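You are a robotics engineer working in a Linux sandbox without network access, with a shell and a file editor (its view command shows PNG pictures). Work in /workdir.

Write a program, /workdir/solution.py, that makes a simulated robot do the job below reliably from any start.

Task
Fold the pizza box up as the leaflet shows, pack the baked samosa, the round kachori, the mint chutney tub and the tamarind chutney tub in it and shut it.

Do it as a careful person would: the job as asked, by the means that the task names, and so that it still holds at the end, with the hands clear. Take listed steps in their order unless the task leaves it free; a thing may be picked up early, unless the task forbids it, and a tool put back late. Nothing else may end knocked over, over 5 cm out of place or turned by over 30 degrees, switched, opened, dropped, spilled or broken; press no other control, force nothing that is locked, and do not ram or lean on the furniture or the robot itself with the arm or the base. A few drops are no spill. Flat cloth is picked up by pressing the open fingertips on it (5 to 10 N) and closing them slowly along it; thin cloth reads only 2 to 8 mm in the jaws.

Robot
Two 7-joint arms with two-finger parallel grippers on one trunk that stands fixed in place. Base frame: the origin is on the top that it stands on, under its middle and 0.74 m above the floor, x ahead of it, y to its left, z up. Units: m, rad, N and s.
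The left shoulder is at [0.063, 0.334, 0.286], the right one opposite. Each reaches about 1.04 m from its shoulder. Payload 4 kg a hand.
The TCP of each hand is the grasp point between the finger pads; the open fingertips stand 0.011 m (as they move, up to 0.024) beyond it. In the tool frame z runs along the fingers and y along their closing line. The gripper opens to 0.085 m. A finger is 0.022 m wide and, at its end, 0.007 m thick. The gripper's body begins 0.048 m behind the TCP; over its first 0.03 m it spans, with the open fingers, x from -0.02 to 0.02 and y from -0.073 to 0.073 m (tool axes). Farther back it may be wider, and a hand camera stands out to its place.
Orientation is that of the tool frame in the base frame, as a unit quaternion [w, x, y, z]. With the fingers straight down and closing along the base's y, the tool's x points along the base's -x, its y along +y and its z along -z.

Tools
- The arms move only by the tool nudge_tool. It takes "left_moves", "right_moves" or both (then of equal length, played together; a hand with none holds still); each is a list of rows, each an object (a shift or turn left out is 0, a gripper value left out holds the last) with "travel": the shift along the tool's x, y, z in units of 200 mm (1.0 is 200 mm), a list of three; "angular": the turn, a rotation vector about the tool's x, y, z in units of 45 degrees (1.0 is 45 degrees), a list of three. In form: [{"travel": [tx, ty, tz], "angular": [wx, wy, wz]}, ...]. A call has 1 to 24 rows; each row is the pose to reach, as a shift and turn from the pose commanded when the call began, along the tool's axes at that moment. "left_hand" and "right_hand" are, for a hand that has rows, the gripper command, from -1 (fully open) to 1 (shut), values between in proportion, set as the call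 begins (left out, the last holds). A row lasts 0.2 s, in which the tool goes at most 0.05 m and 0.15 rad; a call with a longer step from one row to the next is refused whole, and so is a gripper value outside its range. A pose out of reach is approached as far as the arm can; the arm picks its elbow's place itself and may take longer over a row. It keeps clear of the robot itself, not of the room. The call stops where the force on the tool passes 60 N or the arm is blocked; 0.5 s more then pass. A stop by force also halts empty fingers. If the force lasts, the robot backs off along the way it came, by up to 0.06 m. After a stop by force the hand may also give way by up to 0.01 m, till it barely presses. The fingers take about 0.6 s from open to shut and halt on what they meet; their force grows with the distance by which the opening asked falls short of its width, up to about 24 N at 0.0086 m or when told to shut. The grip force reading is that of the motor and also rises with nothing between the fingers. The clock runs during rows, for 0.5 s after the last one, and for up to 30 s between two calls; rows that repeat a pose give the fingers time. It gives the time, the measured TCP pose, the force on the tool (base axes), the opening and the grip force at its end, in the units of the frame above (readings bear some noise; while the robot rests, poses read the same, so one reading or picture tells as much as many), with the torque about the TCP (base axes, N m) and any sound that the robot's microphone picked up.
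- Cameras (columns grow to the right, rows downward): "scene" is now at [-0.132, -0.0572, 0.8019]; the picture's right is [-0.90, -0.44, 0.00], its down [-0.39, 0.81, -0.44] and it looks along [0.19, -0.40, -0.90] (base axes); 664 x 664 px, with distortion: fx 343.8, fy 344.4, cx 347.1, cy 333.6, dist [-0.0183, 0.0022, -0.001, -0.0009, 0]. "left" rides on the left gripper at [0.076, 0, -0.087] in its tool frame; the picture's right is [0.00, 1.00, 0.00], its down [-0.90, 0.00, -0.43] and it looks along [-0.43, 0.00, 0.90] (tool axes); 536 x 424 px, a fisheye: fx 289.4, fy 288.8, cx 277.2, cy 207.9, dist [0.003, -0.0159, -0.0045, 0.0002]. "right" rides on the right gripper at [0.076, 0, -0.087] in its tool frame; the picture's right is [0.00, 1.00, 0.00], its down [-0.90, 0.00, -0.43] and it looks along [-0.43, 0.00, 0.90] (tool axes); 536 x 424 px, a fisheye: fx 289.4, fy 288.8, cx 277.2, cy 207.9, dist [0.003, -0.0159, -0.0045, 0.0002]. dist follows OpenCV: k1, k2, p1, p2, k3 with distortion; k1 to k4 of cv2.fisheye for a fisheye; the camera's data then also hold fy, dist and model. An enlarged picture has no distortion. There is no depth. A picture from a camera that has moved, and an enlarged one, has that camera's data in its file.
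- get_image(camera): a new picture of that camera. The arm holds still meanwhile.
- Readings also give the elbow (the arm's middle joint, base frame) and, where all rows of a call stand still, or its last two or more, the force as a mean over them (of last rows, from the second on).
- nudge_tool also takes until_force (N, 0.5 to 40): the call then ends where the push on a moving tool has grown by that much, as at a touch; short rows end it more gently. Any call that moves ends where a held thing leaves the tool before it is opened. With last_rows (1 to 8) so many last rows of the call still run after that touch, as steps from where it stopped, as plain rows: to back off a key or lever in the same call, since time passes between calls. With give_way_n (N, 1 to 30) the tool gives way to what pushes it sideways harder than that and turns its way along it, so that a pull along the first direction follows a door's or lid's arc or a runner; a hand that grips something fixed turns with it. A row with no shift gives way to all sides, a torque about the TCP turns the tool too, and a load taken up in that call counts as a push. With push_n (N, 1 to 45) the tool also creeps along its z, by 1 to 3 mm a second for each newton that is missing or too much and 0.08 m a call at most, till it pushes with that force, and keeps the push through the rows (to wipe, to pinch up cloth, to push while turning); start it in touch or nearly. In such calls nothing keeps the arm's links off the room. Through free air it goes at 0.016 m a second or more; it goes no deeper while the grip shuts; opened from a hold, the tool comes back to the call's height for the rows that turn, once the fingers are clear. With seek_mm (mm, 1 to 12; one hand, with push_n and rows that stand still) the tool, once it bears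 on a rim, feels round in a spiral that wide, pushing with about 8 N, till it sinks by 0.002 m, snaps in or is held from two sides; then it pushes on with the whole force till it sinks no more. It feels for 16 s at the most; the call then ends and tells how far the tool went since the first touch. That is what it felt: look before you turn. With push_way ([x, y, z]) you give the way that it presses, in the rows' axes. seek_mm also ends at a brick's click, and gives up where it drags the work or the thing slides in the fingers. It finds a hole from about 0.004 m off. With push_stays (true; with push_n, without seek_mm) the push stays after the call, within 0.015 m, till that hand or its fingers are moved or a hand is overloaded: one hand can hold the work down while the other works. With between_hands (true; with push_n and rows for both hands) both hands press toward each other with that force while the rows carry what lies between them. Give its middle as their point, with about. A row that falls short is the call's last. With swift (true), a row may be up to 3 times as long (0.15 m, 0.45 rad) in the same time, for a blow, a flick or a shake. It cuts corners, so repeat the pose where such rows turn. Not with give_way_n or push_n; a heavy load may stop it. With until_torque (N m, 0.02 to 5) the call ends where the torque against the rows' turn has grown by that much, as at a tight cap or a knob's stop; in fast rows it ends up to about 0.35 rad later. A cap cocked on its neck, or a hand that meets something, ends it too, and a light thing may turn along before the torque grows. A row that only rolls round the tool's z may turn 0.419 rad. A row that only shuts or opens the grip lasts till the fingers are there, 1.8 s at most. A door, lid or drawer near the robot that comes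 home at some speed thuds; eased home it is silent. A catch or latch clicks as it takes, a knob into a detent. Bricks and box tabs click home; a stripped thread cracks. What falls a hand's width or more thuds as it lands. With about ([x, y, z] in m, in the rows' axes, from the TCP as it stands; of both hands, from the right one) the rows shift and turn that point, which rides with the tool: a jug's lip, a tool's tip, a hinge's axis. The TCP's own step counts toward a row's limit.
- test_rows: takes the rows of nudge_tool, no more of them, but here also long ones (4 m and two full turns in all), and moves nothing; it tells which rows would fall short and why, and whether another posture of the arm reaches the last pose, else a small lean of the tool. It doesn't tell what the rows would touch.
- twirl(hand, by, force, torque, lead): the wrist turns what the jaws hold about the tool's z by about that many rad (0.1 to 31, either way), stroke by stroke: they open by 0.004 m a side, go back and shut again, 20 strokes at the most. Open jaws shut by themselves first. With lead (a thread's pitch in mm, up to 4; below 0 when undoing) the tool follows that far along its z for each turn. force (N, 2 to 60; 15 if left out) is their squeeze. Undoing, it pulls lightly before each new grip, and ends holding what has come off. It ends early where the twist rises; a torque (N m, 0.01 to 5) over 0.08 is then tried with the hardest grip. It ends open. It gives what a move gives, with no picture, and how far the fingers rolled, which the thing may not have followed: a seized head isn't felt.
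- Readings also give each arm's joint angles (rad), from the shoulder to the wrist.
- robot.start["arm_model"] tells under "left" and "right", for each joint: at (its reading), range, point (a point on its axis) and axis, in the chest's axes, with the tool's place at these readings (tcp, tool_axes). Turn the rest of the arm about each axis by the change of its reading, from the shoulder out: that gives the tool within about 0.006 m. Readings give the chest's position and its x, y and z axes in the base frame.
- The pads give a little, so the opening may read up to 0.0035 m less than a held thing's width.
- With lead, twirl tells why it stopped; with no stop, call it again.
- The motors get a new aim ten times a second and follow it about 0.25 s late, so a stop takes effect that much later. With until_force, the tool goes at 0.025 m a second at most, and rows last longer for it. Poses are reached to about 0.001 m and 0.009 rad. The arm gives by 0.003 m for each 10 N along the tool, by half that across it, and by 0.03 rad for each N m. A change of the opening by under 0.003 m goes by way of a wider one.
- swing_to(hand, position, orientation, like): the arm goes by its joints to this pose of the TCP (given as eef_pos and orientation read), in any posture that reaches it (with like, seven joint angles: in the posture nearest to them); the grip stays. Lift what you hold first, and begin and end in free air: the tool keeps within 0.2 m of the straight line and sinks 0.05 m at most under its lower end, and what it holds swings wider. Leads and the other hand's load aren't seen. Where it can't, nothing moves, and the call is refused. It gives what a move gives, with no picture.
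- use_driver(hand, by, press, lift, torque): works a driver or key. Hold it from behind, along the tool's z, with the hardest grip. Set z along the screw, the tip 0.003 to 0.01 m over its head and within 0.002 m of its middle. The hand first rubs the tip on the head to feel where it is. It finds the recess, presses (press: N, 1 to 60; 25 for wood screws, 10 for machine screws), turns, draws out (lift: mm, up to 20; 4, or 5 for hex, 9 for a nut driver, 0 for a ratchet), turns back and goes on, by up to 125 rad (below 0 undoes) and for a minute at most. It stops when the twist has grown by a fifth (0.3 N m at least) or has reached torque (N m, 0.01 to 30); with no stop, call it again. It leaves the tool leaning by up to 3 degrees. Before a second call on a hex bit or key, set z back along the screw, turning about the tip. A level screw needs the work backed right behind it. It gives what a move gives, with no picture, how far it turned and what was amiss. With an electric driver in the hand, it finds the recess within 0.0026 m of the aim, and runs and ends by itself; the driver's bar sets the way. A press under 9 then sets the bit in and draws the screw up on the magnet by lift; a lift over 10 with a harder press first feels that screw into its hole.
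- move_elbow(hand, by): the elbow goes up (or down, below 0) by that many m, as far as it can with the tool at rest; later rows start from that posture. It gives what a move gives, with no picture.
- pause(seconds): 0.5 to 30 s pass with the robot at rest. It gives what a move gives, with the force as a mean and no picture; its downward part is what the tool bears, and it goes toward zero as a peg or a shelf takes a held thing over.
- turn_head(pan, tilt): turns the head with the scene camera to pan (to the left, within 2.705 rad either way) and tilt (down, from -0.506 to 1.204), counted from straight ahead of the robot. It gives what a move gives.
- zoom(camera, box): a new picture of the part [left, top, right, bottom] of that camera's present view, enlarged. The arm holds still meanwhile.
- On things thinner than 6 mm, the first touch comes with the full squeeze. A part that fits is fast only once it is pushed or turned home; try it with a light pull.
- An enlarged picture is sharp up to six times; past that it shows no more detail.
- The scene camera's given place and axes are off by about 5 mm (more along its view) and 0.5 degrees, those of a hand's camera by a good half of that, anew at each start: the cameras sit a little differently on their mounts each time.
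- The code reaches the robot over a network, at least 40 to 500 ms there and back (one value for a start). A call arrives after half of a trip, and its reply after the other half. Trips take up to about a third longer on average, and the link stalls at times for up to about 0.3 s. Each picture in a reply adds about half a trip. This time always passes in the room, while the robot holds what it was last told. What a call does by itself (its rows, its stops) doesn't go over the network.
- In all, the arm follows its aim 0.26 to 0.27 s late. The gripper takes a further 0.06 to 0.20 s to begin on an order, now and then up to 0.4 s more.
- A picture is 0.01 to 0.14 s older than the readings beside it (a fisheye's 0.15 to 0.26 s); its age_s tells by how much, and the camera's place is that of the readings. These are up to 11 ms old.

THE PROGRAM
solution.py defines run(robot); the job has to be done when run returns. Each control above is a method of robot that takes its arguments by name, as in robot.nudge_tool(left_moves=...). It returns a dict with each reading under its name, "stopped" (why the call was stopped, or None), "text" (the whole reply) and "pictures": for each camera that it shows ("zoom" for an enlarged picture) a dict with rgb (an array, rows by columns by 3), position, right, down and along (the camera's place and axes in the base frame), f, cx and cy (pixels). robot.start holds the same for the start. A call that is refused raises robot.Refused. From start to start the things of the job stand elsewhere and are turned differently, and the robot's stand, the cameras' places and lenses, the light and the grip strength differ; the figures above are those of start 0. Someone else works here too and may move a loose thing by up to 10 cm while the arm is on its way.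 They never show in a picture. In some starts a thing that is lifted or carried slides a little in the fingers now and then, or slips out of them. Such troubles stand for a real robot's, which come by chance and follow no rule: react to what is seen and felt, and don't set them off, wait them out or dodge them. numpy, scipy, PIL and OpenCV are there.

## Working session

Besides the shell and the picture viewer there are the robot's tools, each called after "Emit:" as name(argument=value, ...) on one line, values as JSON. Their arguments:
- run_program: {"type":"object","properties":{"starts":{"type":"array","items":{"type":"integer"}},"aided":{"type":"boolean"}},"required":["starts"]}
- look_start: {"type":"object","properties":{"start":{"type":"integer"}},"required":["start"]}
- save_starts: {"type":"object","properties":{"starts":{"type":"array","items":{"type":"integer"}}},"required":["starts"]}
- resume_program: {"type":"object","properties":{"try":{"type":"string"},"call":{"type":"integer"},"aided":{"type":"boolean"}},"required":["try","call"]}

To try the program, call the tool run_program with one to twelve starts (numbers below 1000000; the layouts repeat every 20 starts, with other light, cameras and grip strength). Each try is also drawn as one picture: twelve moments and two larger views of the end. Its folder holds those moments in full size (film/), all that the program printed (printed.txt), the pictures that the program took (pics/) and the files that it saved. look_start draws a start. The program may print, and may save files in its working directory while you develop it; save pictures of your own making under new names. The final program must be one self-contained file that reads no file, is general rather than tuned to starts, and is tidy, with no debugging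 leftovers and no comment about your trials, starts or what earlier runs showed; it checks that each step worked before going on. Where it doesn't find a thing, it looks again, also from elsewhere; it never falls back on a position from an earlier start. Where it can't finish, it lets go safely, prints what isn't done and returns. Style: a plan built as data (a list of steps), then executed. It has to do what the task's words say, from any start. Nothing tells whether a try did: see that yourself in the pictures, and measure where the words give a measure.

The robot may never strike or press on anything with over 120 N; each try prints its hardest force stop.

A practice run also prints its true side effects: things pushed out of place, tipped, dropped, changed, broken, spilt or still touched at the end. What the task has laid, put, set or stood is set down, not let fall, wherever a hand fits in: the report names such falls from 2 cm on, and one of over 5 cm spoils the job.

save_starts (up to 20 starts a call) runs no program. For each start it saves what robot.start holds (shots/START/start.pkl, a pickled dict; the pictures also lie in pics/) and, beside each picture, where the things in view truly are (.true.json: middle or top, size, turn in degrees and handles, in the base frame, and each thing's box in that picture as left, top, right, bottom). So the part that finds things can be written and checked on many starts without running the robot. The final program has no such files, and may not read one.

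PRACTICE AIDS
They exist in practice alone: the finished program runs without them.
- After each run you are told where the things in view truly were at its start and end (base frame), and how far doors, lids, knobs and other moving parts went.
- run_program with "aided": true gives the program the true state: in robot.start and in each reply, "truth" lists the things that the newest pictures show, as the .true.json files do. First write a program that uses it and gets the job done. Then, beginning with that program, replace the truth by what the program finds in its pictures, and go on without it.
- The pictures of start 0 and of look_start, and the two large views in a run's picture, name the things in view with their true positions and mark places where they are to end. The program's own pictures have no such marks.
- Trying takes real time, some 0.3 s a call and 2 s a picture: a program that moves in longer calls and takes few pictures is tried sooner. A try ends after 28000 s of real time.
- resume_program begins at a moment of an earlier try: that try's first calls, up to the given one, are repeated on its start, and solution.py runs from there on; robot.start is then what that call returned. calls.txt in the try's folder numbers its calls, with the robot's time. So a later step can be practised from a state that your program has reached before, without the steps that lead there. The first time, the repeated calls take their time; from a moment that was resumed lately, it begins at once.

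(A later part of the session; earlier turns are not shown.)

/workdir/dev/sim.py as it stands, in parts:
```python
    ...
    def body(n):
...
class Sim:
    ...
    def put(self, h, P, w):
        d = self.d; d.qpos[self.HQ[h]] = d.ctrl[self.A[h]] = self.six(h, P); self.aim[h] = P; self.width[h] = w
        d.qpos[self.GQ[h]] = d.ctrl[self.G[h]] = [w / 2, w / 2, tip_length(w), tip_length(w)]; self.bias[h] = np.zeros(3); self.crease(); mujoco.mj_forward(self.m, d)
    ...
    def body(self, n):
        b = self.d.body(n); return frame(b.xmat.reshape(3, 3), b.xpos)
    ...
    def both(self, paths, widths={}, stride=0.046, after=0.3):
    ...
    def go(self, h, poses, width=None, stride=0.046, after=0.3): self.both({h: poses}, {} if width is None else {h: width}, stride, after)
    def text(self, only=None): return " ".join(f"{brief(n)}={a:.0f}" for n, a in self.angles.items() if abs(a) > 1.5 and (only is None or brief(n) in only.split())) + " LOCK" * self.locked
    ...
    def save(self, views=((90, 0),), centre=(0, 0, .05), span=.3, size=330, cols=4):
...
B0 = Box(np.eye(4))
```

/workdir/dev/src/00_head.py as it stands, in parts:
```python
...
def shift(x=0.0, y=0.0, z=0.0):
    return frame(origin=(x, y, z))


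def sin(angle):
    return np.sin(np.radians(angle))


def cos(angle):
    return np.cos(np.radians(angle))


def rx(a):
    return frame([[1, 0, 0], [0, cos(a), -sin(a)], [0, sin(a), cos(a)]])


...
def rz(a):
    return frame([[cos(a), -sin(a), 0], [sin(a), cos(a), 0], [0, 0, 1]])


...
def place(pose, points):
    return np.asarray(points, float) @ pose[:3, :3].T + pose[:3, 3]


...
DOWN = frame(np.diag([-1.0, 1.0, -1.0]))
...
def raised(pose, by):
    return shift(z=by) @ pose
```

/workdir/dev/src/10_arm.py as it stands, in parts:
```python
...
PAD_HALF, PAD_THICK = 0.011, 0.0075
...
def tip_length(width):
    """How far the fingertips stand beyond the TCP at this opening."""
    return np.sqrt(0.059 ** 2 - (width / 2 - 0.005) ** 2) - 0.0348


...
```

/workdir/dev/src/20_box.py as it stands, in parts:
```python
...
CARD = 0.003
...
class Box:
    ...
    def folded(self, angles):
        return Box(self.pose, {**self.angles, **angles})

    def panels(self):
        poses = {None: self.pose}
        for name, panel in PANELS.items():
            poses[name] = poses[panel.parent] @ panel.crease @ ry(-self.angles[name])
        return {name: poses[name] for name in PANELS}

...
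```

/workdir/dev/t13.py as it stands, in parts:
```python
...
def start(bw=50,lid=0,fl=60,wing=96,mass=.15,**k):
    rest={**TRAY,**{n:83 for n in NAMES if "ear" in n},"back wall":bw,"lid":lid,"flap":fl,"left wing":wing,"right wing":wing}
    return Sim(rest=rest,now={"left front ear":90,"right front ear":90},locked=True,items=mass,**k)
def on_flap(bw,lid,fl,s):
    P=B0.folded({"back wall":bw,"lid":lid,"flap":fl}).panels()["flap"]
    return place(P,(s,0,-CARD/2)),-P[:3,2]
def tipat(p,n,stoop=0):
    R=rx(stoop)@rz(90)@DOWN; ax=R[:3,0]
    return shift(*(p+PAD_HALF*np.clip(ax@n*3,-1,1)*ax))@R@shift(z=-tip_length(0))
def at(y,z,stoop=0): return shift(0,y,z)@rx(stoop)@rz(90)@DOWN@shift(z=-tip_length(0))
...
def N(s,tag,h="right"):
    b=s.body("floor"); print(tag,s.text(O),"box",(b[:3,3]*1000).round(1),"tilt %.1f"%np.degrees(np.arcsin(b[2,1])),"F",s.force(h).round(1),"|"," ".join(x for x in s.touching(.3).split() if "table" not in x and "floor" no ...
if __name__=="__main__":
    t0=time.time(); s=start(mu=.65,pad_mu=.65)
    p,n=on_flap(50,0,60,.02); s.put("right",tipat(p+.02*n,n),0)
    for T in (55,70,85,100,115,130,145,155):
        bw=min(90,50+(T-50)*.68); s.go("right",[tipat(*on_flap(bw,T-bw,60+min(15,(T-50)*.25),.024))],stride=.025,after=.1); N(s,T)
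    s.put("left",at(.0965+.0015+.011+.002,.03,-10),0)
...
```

View /workdir/my/a.png

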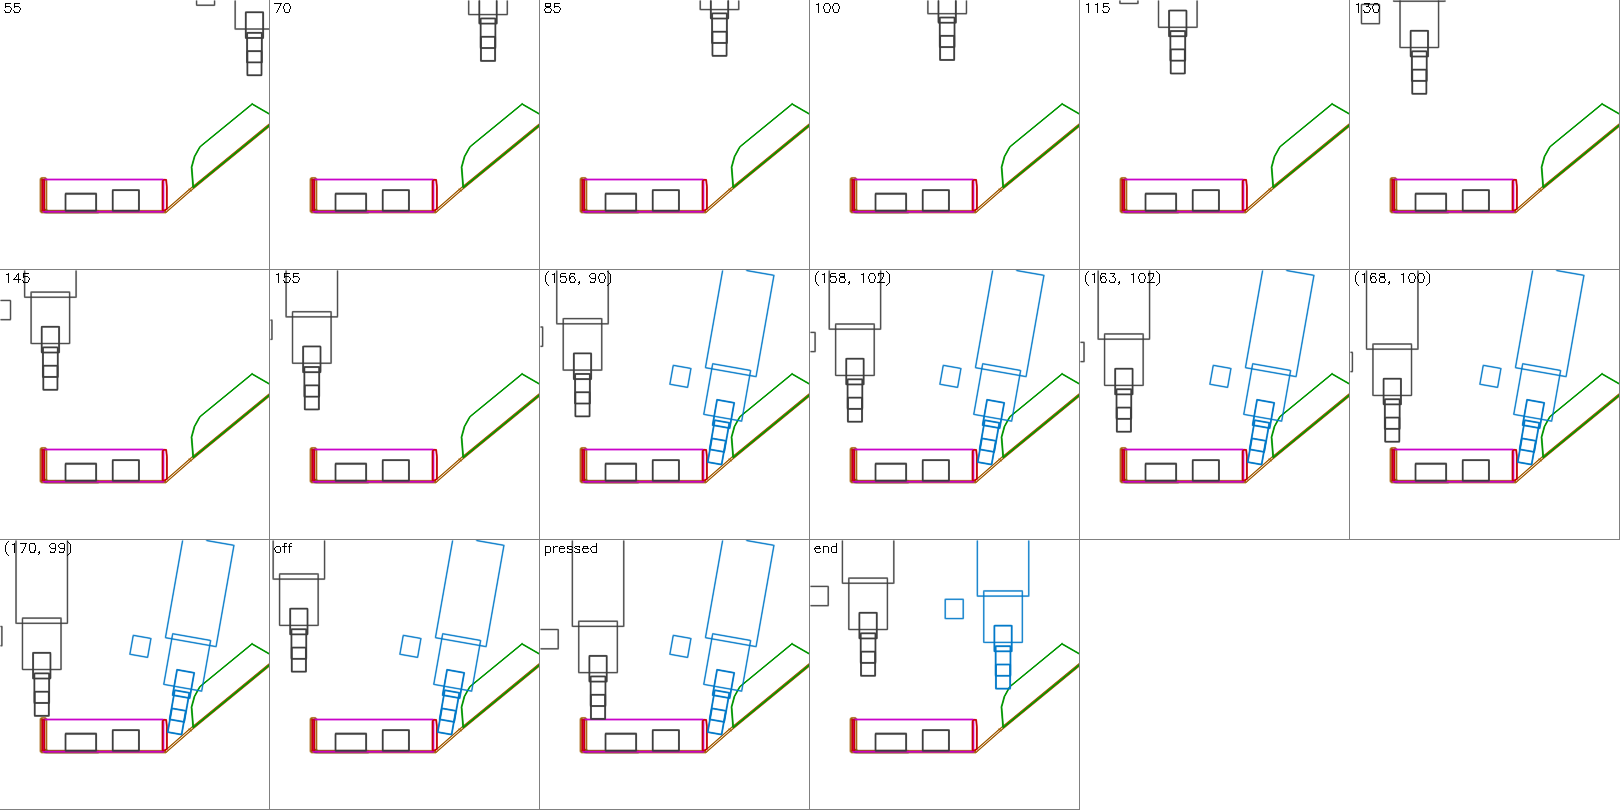

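```bash
cd /workdir/dev; sed -i 's/p,n=on_flap(50,0,60,.02)/p,n=on_flap(34,0,60,.015)/; s/for T in (55,70,85,100,115,130,145,155):/for T in (42,55,70,85,100,115,130,145,155):/; s/bw=min(90,50+(T-50)\*.68)/bw=min(90,T,50+(T-50)*.68)/' t13.py; python3 t13.py
```

```text
42 bw=42 l=-2 fl=62 rbe=86 rw=96 lw=96 LOCK box [0.  0.  1.5] tilt -0.0 F [0.  0.4 0.4] | 
55 bw=53 fl=65 rbe=87 rw=96 lw=96 LOCK box [ 0.  -0.   1.5] tilt -0.0 F [0.  0.3 0.1] | 
70 bw=64 l=5 fl=69 rbe=88 rw=96 lw=96 LOCK box [ 0.  -0.   1.5] tilt -0.0 F [0.  0.5 0.5] | rightppad/flap:0 rightmpad/flap:0
85 bw=75 l=9 fl=72 rbe=89 rw=96 lw=96 LOCK box [ 0.  -0.1  1.5] tilt -0.0 F [0.  0.5 1. ] | rightppad/flap:1 rightmpad/flap:1
100 bw=87 l=12 fl=72 rbe=90 rw=96 lw=96 LOCK box [ 0.  -0.1  1.5] tilt 0.0 F [0.  0.4 1. ] | rightppad/flap:1 rightmpad/flap:1
115 bw=90 l=27 fl=65 rbe=90 rw=96 lw=96 LOCK box [ 0.  -0.1  1.5] tilt 0.0 F [0.  0.6 1. ] | bw/rbe:1 bw/lbe:1 rightppad/flap:0 rightmpad/flap:0
130 bw=90 l=42 fl=66 rbe=90 rw=96 lw=96 LOCK box [ 0.  -0.1  1.5] tilt 0.0 F [0.  0.3 1.1] | bw/rbe:1 bw/lbe:2 rightppad/flap:0 rightmpad/flap:0
145 bw=90 l=56 fl=68 rbe=90 rw=96 lw=96 LOCK box [ 0.  -0.1  1.5] tilt 0.0 F [ 0.  -0.   1.1] | bw/rbe:1 bw/lbe:1 rightppad/flap:0 rightmpad/flap:0
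155 bw=90 l=66 fl=68 rbe=90 rw=96 lw=96 LOCK box [ 0.  -0.1  1.5] tilt 0.0 F [ 0.  -0.2  1.1] | bw/rbe:1 bw/lbe:1 rightppad/flap:0 rightmpad/flap:0
(156, 90) bw=88 l=71 fl=71 rbe=90 rw=96 lw=96 LOCK box [0.  1.3 1.5] tilt 0.0 F [ 0.  -1.8  1.5] | bw/leftppad:0 bw/leftmpad:0 rightppad/flap:1 rightmpad/flap:1
(158, 102) bw=86 l=75 fl=81 rbe=90 rw=96 lw=96 LOCK box [0.  1.3 1.5] tilt 0.0 F [-0.  -3.6  1.9] | bw/leftppad:2 bw/leftmpad:2 rightppad/flap:2 rightmpad/flap:2
(163, 102) bw=86 l=80 fl=83 rbe=90 rw=96 lw=96 LOCK box [0.  1.3 1.5] tilt 0.0 F [ 0.  -3.7  1.5] | bw/leftppad:2 bw/leftmpad:2 rightppad/flap:2 rightmpad/flap:2
(168, 100) bw=85 l=82 fl=81 rbe=90 rw=96 lw=96 LOCK box [0.  1.4 1.4] tilt 0.0 F [ 0.  -6.5  9.4] | fw/rfe:1 fw/lfe:1 wt/flap:8 bw/leftppad:3 bw/leftmpad:3 rightppad/flap:5 rightmpad/flap:5
(170, 99) bw=85 l=82 fl=82 rbe=90 rw=96 lw=96 LOCK box [0.  1.4 1.4] tilt 0.0 F [ 0.  -8.1 11.3] | fw/rfe:3 fw/lfe:3 wt/flap:10 bw/leftppad:2 bw/leftmpad:2 rightppad/flap:6 rightmpad/flap:6
off bw=69 l=50 fl=61 rbe=89 rw=96 lw=96 LOCK box [ -0.  -17.3   1.5] tilt 0.0 F [0. 0. 0.] | lid/leftcam:0
pressed bw=64 l=57 fl=72 rbe=88 rw=96 lw=96 LOCK box [ -0.  -17.3   1.5] tilt -0.0 F [ 0.  -0.4  1.1] | rightwrist/flap:1
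end bw=62 l=47 fl=62 rbe=88 rw=96 lw=96 LOCK box [ -0.  -17.4   1.5] tilt 0.0 F [0. 0. 0.] | 
1.6570320129394531
```

View /workdir/my/a.png

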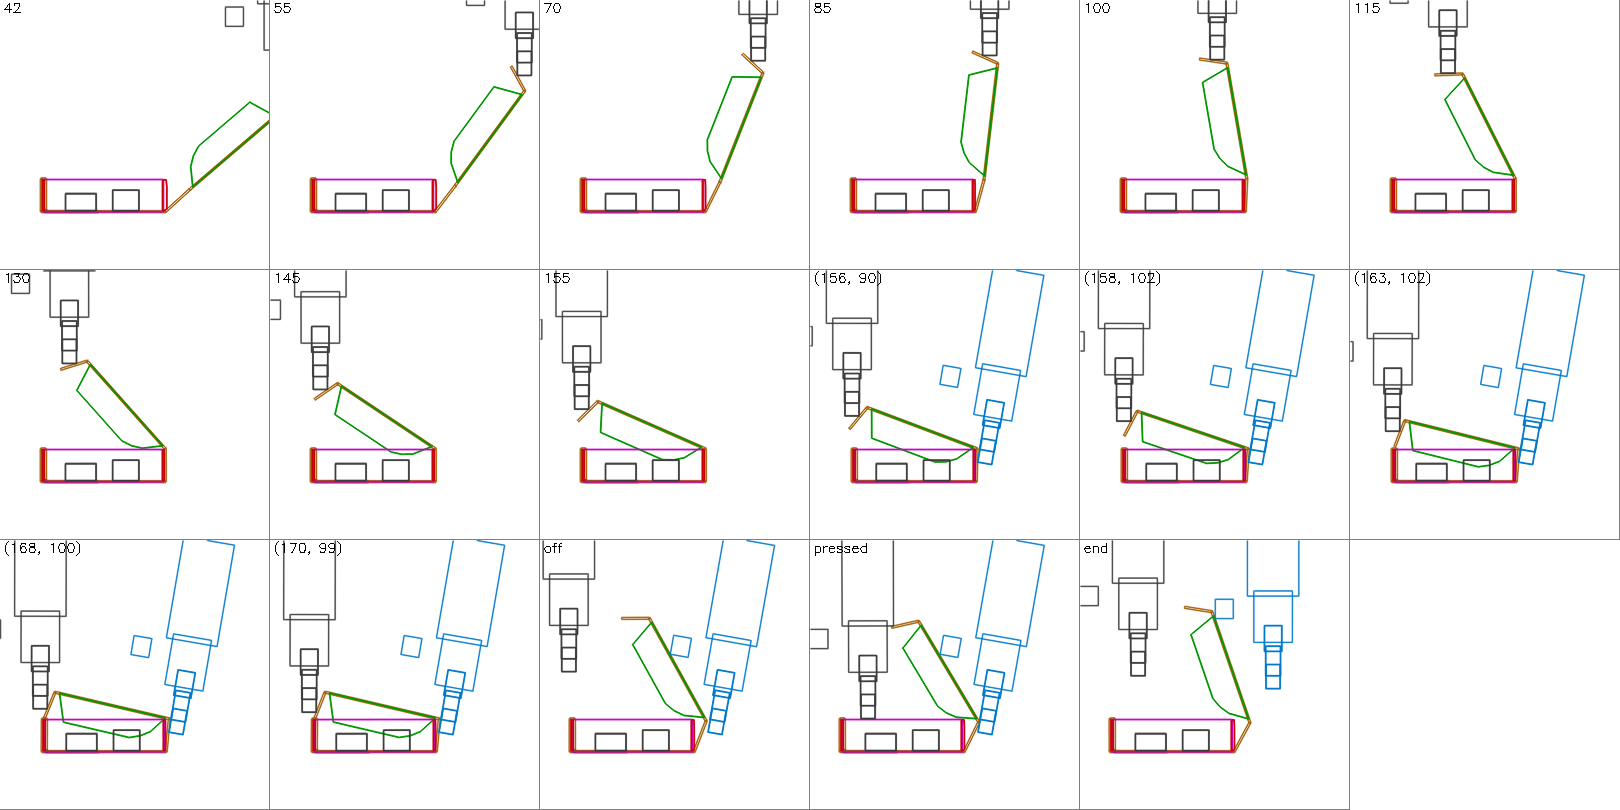

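```bash
cd /workdir/dev; cat > t14.py <<'E'
from t13 import *
def run(seed,show=False,stoop=0,over=.010,deep=.027):
    r=np.random.default_rng(seed); off=shift(0,*r.normal(0,.0015,2)); off2=shift(0,*r.normal(0,.0015,2))
    s=start(bw=r.uniform(46,56),fl=r.uniform(52,68),wing=r.uniform(90,100),mass=r.uniform(.08,.2),mu=r.uniform(.5,.7),pad_mu=r.uniform(.55,.75),err=.001,seed=seed,My=r.uniform(.17,.23))
    n_=(lambda t: N(s,t)) if show else (lambda t:0)
    p,n=on_flap(34,0,60,.015); s.put("right",tipat(p+.02*n,n,stoop),0)
    P=[]
    for T in (42,55,70,85,100,115,130,142,152):
        bw=min(90,T,50+(T-50)*.68); P.append(off@tipat(*on_flap(bw,T-bw,60+min(10,(T-40)*.25),.026 if T<120 else .03),stoop))
    s.go("right",P,stride=.025,after=.1); n_("down")
    s.put("left",off2@at(.0965+.0015+.011+.003,.042,-10),0)
    def face(T,gap,d=deep):
        y,z=.0965+.1826*cos(T),.0527+.1826*sin(T)
        return off@shift(0,y-.0015-gap,z-d)@rx(stoop)@shift(0,-PAD_HALF,0)@rz(90)@DOWN@shift(z=-tip_length(0))
    for T,g in ((154,.008),(155,0),(157,-over),(162,-over),(167,-over),(170.5,-over)):
        s.go("right",[face(T,g)],stride=.012,after=.1); n_((T,g))
    fm=s.fmax
    P=s.aim["right"]; s.go("right",[shift(0,-.022,.003)@P,shift(0,-.025,.05)@P],stride=.012); n_("off"); a=s.text("bw l")
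    s.go("right",[off@at(-.068,.115,stoop),off@at(-.068,.054,stoop)],stride=.02); n_("pressed")
    s.go("right",[at(-.07,.12)]); s.go("left",[at(.14,.1,-10)],after=1); n_("end")
    if show: s.save(centre=(0,.0,.08),span=.3,cols=5,size=300)
    A=s.angles; return "%3.0f/%2.0f f%2.0f"%(A["back wall"]+A["lid"],A["flap"],fm)
if __name__=="__main__":
    run(0,True)
    for k in (dict(),dict(over=.006),dict(over=.014),dict(stoop=12),dict(stoop=24),dict(deep=.022)): print(k,*[run(i,**k)+" |" for i in range(8)])
E
time python3 t14.py
```

```text
down bw=90 l=58 fl=78 rbe=90 rw=96 lw=96 LOCK box [ 0.  -0.1  1.5] tilt 0.0 F [-0.  -0.3  1.2] | bw/rbe:1 rightppad/flap:1 rightmpad/flap:1
(154, 0.008) bw=90 l=61 fl=92 rbe=90 rw=96 lw=96 LOCK box [0.  2.9 1.5] tilt -0.0 F [-0.  -1.5  1.6] | bw/rbe:0 bw/lbe:0 rightppad/flap:1 rightmpad/flap:1
(155, 0) bw=90 l=61 fl=102 rbe=90 rw=96 lw=96 LOCK box [0.1 4.2 1.5] tilt -0.0 F [-0.9 -2.6  1.9] | bw/rbe:0 bw/lbe:0 bw/leftppad:1 bw/leftmpad:1 rightppad/flap:2 rightmpad/flap:1
(157, -0.01) bw=90 l=62 fl=112 rbe=90 rw=96 lw=96 LOCK box [0.1 4.3 1.5] tilt -0.0 F [ 0.1 -3.6  2.2] | bw/leftppad:1 bw/leftmpad:1 rightppad/flap:2 rightmpad/flap:2
(162, -0.01) bw=90 l=67 fl=111 rbe=90 rw=96 lw=96 LOCK box [-0.5  4.9  1.5] tilt -0.0 F [ 1.1 -3.6  1.9] | bw/rbe:0 bw/lbe:0 bw/leftppad:2 bw/leftmpad:0 rightppad/flap:1 flap/rightmfol:1 rightmpad/flap:2
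(167, -0.01) bw=90 l=73 fl=106 rbe=90 rw=96 lw=96 LOCK box [-0.5  5.   1.5] tilt -0.0 F [ 0.4 -4.4  1.9] | bw/leftppad:2 bw/leftmpad:1 flap/rightpfol:1 rightppad/flap:0 flap/rightmfol:2 rightmpad/flap:1
(170.5, -0.01) bw=89 l=77 fl=104 rbe=90 rw=96 lw=96 LOCK box [-0.5  5.   1.5] tilt -0.0 F [-0.1 -5.3  1.9] | bw/leftppad:3 bw/leftmpad:1 flap/rightpfol:2 flap/rightmfol:3
off bw=72 l=45 fl=69 rbe=89 rw=96 lw=96 LOCK box [  0.  -13.2   1.5] tilt 0.0 F [0. 0. 0.] | 
pressed bw=72 l=45 fl=69 rbe=89 rw=96 lw=96 LOCK box [  0.  -13.3   1.5] tilt 0.0 F [0. 0. 0.] | 
end bw=61 l=41 fl=68 rbe=88 rw=96 lw=96 LOCK box [  0.  -13.3   1.5] tilt 0.0 F [0. 0. 0.] | 
{} 103/68 f 6 | 179/84 f 8 | 179/86 f 8 | 180/83 f15 | 179/83 f 7 | 181/82 f13 | 178/84 f17 | 103/67 f 5 |
{'over': 0.006} 102/68 f 4 | 179/84 f 6 | 179/86 f 5 | 180/83 f10 | 101/59 f 8 | 181/82 f 9 | 178/84 f12 | 103/68 f 4 |
{'over': 0.014} 102/68 f10 | 179/84 f11 | 179/85 f11 | 180/83 f20 | 179/83 f 9 | 181/82 f18 | 178/84 f21 | 103/68 f 8 |
{'stoop': 12} 103/67 f 6 | 180/83 f 8 | 180/85 f 7 | 181/82 f16 | 180/83 f 7 | 181/82 f11 | 179/85 f13 | 103/67 f 8 |
{'stoop': 24} 103/67 f15 | 180/83 f10 | 180/85 f14 | 182/81 f23 | 180/83 f 8 | 182/81 f19 | 180/83 f12 | 103/67 f16 |
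{'deep': 0.022} 103/68 f 5 | 179/84 f 7 | 159/62 f 7 | 180/83 f13 | 179/83 f 6 | 181/82 f11 | 178/84 f16 | 103/68 f 4 |
real	1m18.152s
user	1m17.979s
sys	0m0.109s
```

```bash
cd /workdir/dev; cat > t15.py <<'E'
from t13 import *
def on_lid(T,r):
    bw=min(90,T,50+(T-50)*.68); P=B0.folded({"back wall":bw,"lid":T-bw}).panels()["lid"]
    return place(P,(r,0,-CARD/2))
def back(p,stoop=0): return shift(*p)@rx(stoop)@shift(0,PAD_HALF,0)@rz(-90)@DOWN@shift(z=-tip_length(0))
def front(y,z,stoop=0): return shift(0,y,z)@rx(stoop)@shift(0,-PAD_HALF,0)@rz(90)@DOWN@shift(z=-tip_length(0))
def run(seed,show=False,sb=0,sa=0,over=.002,R=.085,Tt=160,m=(.06,.2),stop=False):
    r=np.random.default_rng(seed); ob=shift(0,*r.normal(0,.0015,2)); oa=shift(0,*r.normal(0,.0015,2))
    s=start(bw=r.uniform(46,56),fl=r.uniform(52,72),wing=r.uniform(90,100),mass=r.uniform(*m),mu=r.uniform(.5,.7),pad_mu=r.uniform(.55,.75),err=.001,seed=seed,My=r.uniform(.17,.23))
    n_=(lambda t,h="left": N(s,t,h)) if show else (lambda *t:0)
    P=[ob@back(on_lid(T,.1826)-(0,0,.018),sb) for T in (28,38,48,58,68,78,88)]+[ob@back(on_lid(T,x),sb) for T,x in ((98,.16),(108,.148),(118,.135))]
    s.put("left",P[0],0)
    if stop: s.put("right",oa@front(-.1,.03,max(sa,12)),0)
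    for p in (P[1:4],P[4:7],P[7:]): s.go("left",p,stride=.025,after=.1); n_("up")
    y0=s.body("floor")[1,3]*1000
    s.put("right",oa@front(-.135,.059+.022*sin(sa),sa),0)
    s.go("left",[ob@back(on_lid(T,x),sb) for T,x in ((128,.122),(138,.11),(148,.098),(Tt,R))],stride=.02); n_("down")
    hinge=lambda T:.095+.1826*cos(T)
    A=lambda y: oa@front(y,.059+.022*sin(sa),sa)
    s.go("right",[A(hinge(Tt)+over)],stride=.012); n_("tuck","right"); y1=s.body("floor")[1,3]*1000
    for T in (165,170,174):
        s.both({"left":[ob@back(on_lid(T,R),sb)],"right":[A(hinge(T)+over)]},stride=.006,after=.1); n_(T,"right")
    s.both({"left":[ob@back(on_lid(178,R),sb)],"right":[A(-.115)]},stride=.01); n_("out")
    s.go("left",[ob@back(on_lid(180,R)-(0,0,.005+.022*abs(sin(sb))*0),sb)]); n_("pressed")
    s.go("left",[raised(s.aim["left"],.06)],after=1); n_("end")
    if show: s.save(centre=(0,.04,.12),span=.42,cols=6,size=270)
    A=s.angles; return "%3.0f/%2.0f f%2.0f y%3.0f,%3.0f"%(A["back wall"]+A["lid"],A["flap"],s.fmax,y0,y1)
if __name__=="__main__":
    run(0,True)
    for k in (dict(),dict(stop=True),dict(stop=True,R=.06),dict(stop=True,sa=12,sb=-12)): print(k,*[run(i,**k)+" |" for i in range(8)])
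E
time python3 t15.py
```

```text
up bw=56 fl=70 rbe=88 rw=96 lw=96 LOCK box [0.  0.  1.5] tilt -0.0 F [-0.   0.2  0. ] | 
up bw=80 l=7 fl=70 rbe=89 rw=96 lw=96 LOCK box [ 0.  -0.   1.5] tilt 0.0 F [-0.   0.4 -0.3] | 
up bw=90 l=27 fl=70 rbe=90 rw=96 lw=96 LOCK box [ 0.  -0.1  1.5] tilt 0.0 F [0. 0. 0.] | bw/rbe:1 bw/lbe:1
down bw=90 l=69 fl=70 rbe=90 rw=96 lw=96 LOCK box [ 0.  -0.1  1.5] tilt -0.0 F [ 0.1 -0.8  2.8] | bw/rbe:1 bw/lbe:1 lid/leftppad:1 lid/leftmpad:1
tuck bw=89 l=69 fl=109 rbe=90 rw=96 lw=96 LOCK box [-0.  -0.   1.5] tilt -0.0 F [ 0.1 -4.8 -1. ] | lid/leftppad:3 lid/leftmpad:3 flap/rightpfol:1 rightpcou/flap:1 flap/rightmfol:1 rightmcou/flap:1
165 bw=90 l=72 fl=108 rbe=90 rw=96 lw=96 LOCK box [-0.   0.1  1.5] tilt -0.0 F [-0.  -3.8 -2.3] | lid/leftppad:4 lid/leftmpad:4 flap/rightpfol:2 flap/rightmfol:2
170 bw=90 l=77 fl=102 rbe=90 rw=96 lw=96 LOCK box [-0.   0.1  1.5] tilt -0.0 F [-0.1 -4.8 -2.9] | lid/leftppad:5 lid/leftmpad:5 flap/rightpfol:2 rightppad/flap:1 flap/rightmfol:2 rightmpad/flap:1
174 bw=90 l=80 fl=98 rbe=90 rw=96 lw=96 LOCK box [-0.   0.1  1.4] tilt -0.0 F [ 0.  -5.3 -3.4] | lid/leftppad:5 lid/leftmpad:5 flap/rightpfol:1 rightppad/flap:1 flap/rightmfol:1 rightmpad/flap:1
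out bw=90 l=86 fl=92 rbe=90 rw=96 lw=96 LOCK box [-0.   0.2  1.5] tilt -0.0 F [-0.1  0.1  3.4] | iw/flap:1 bw/rbe:0 bw/lbe:1 lid/leftppad:2 lid/leftmpad:2
pressed bw=90 l=91 fl=87 rbe=90 rw=96 lw=96 LOCK box [0.  0.1 1.5] tilt -0.0 F [-1.4  1.3  4.2] | iw/flap:1 bw/rbe:1 bw/lbe:1 lid/leftppad:2 lid/leftmpad:2
end bw=90 l=91 fl=88 rbe=90 rw=96 lw=96 LOCK box [0.  0.1 1.5] tilt 0.0 F [0. 0. 0.] | iw/flap:1
{} 181/88 f13 y -0, -0 | 180/83 f16 y -0, -0 | 182/86 f17 y -1, -2 | 182/81 f15 y -4, -4 | 181/85 f18 y -2, -3 |  92/58 f13 y-71,-117 | 147/63 f38 y -0, -0 | 182/85 f 7 y -0, -0 |
{'stop': True} 181/88 f13 y -0, -0 | 180/83 f16 y -0, -0 | 182/86 f12 y -1, -2 | 182/81 f14 y -1, -1 | 181/84 f11 y  0,  0 | 182/81 f14 y -2, -3 | 144/61 f38 y -0, -0 | 182/85 f 7 y -0, -0 |
{'stop': True, 'R': 0.06} 180/88 f14 y -0, -0 | 180/83 f25 y -0, -0 | 181/87 f23 y -1, -2 | 182/82 f17 y -1, -1 | 180/84 f26 y  0,  0 | 182/81 f13 y -2, -3 | 133/61 f28 y -0, -0 | 182/85 f11 y -0, -0 |
{'stop': True, 'sa': 12, 'sb': -12} 182/86 f14 y -0, -0 | 182/82 f17 y -0, -0 | 182/86 f16 y -3, -3 | 182/82 f20 y -1, -2 | 182/83 f16 y  0,  0 | 182/81 f17 y -2, -3 | 137/59 f39 y -0, -0 | 182/86 f14 y -0, -0 |
real	0m57.141s
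user	0m56.510s
sys	0m0.169s
```

```bash
cd /workdir/dev; python3 - <<'E'
from t15 import *
run(6,True,stop=True)
for k in (dict(Tt=155),dict(Tt=155,R=.10),dict(Tt=160,R=.10)): print(k,*[run(i,stop=True,**k)+" |" for i in range(4,14)])
E
```

```text
up bw=55 fl=59 rbe=88 rw=97 lw=97 LOCK box [ 0.  -0.   1.5] tilt 0.0 F [-0.   0.1 -0.1] | 
up bw=79 l=7 fl=59 rbe=89 rw=97 lw=97 LOCK box [ 0.  -0.   1.5] tilt 0.0 F [-0.   0.3 -0.2] | 
up bw=90 l=25 fl=59 rbe=90 rw=97 lw=97 LOCK box [ 0.  -0.3  1.5] tilt 0.0 F [-0.   0.7  1.3] | bw/rbe:1 bw/lbe:1 lid/leftppad:1 lid/leftmpad:1
down bw=90 l=67 fl=59 rbe=90 rw=97 lw=97 LOCK box [ 0.  -0.3  1.5] tilt -0.0 F [-0.1 -0.5  2.2] | bw/rbe:1 bw/lbe:1 lid/leftppad:1 lid/leftmpad:1
tuck bw=90 l=66 fl=103 rbe=90 rw=97 lw=97 LOCK box [ 0.  -0.3  1.5] tilt -0.0 F [ 0.1 -3.4 -1.5] | lid/leftppad:3 lid/leftmpad:3 flap/rightpfol:2 flap/rightmfol:2
165 bw=90 l=70 fl=101 rbe=90 rw=97 lw=97 LOCK box [ 0.  -0.2  1.5] tilt -0.0 F [ 0.  -3.4 -1.6] | lid/leftppad:3 lid/leftmpad:3 flap/rightpfol:1 rightppad/flap:1 flap/rightmfol:1 rightmpad/flap:1
170 bw=90 l=74 fl=96 rbe=90 rw=97 lw=97 LOCK box [ 0.1 -0.2  1.5] tilt -0.0 F [ 0.  -3.  -2.1] | lid/leftppad:3 lid/leftmpad:3 rightppad/flap:1 rightmpad/flap:1
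174 bw=90 l=77 fl=93 rbe=90 rw=97 lw=97 LOCK box [ 0.  -0.2  1.4] tilt -0.0 F [-0.  -1.5 -0.7] | iw/flap:5 lid/leftppad:7 lid/leftmpad:7 rightppad/flap:1 rightmpad/flap:1
out bw=90 l=77 fl=92 rbe=90 rw=97 lw=97 LOCK box [-0.  -0.3  1.4] tilt -0.0 F [ 0.8  3.2 25. ] | wt/flap:2 iw/flap:11 lid/leftppad:12 lid/leftmpad:13
pressed bw=90 l=77 fl=93 rbe=90 rw=97 lw=97 LOCK box [-0.  -0.5  1.3] tilt -0.0 F [ 0.3  5.2 37.6] | fw/lfe:0 wt/flap:2 iw/flap:16 bw/rbe:1 bw/lbe:1 lid/leftppad:19 lid/leftmpad:19
end bw=85 l=58 fl=61 rbe=90 rw=97 lw=97 LOCK box [-0.1 -8.   1.5] tilt 0.0 F [0.1 0.4 0.4] | lid/leftmpad:0
{'Tt': 155} 181/84 f26 y  0,  0 | 182/81 f23 y -2, -3 | 147/63 f38 y -0, -0 | 182/85 f23 y -0, -0 | 182/85 f18 y -0, -0 | 181/87 f16 y -0, -0 | 182/81 f22 y -0, -0 | 179/86 f32 y -0, -0 | 181/82 f24 y -1, -1 | 148/73 f16 y -1, -1 |
{'Tt': 155, 'R': 0.1} 181/85 f27 y  0, -0 | 182/81 f22 y -2, -3 | 148/62 f45 y -0, -1 | 182/86 f24 y -0, -1 | 182/85 f19 y -0, -1 | 181/87 f18 y -0, -1 | 182/81 f23 y -0, -1 | 179/85 f33 y -0, -1 | 181/82 f25 y -1, -1 | 174/87 f21 y -1, -2 |
{'Tt': 160, 'R': 0.1} 181/85 f10 y  0, -1 | 182/81 f15 y -2, -4 | 148/62 f45 y -0, -1 | 182/86 f 8 y -0, -1 | 182/85 f 8 y -0, -1 | 181/88 f 6 y -0, -1 | 182/81 f 9 y -0, -1 | 179/87 f12 y -0, -1 | 181/82 f10 y -1, -1 | 152/73 f18 y -1, -2 |
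```

```bash
cd /workdir/dev; python3 - <<'E'
s=open('t15.py').read()
s=s.replace('''s.put("right",oa@front(-.135,.059+.022*sin(sa),sa),0)''','''s.put("right",oa@front(-.135,.085+.022*sin(sa),sa),0)''')
s=s.replace('''    s.go("right",[A(hinge(Tt)+over)],stride=.012)''','''    s.go("right",[raised(A(-.112),.018),raised(A(-.098),.006),A(hinge(Tt)+over)],stride=.012)''')
s=s.replace('''    for T in (165,170,174):
        s.both({"left":[ob@back(on_lid(T,R),sb)],"right":[A(hinge(T)+over)]}''','''    for T,o in ((165,over),(169,over),(173,over*.7),(176,over*.4)):
        s.both({"left":[ob@back(on_lid(T,R),sb)],"right":[A(hinge(T)+o)]}''')
open('t15.py','w').write(s)
E
cat > t16.py <<'E'
from t15 import *
from multiprocessing import Pool
def g(i,k): return run(i,stop=True,**k)
for k in (dict(sa=0,over=.005),dict(sa=0,over=.008),dict(sa=10,over=.007),dict(sa=10,over=.010),dict(sa=20,over=.010,sb=-12)):
    with Pool(2) as P: r=P.starmap(g,[(i,dict(k,R=.10)) for i in range(24)])
    print(k,"fails",[(i,x) for i,x in enumerate(r) if int(x[:3])<177],"F",sorted(int(x[8:10]) for x in r)[11::4],flush=True)
E
time python3 t16.py
```

```text
{'sa': 0, 'over': 0.005} fails [(13, '176/86 f14 y -1, -1'), (22, '152/74 f12 y -0, -1')] F [11, 13, 14, 16]
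{'sa': 0, 'over': 0.008} fails [(13, '176/86 f14 y -1,  1'), (22, '152/74 f13 y -0, -1')] F [14, 15, 16, 17]
{'sa': 10, 'over': 0.007} fails [(13, '170/88 f15 y -1, -2'), (22, '152/74 f13 y -0, -1')] F [12, 13, 14, 16]
{'sa': 10, 'over': 0.01} fails [(13, '174/87 f15 y -1, -2'), (22, '152/74 f12 y -0, -1')] F [13, 15, 16, 19]
{'sa': 20, 'over': 0.01, 'sb': -12} fails [(13, '174/87 f23 y -1, -1'), (22, '152/74 f17 y -0, -1')] F [16, 19, 21, 23]
real	1m53.593s
user	3m39.819s
sys	0m0.300s
```

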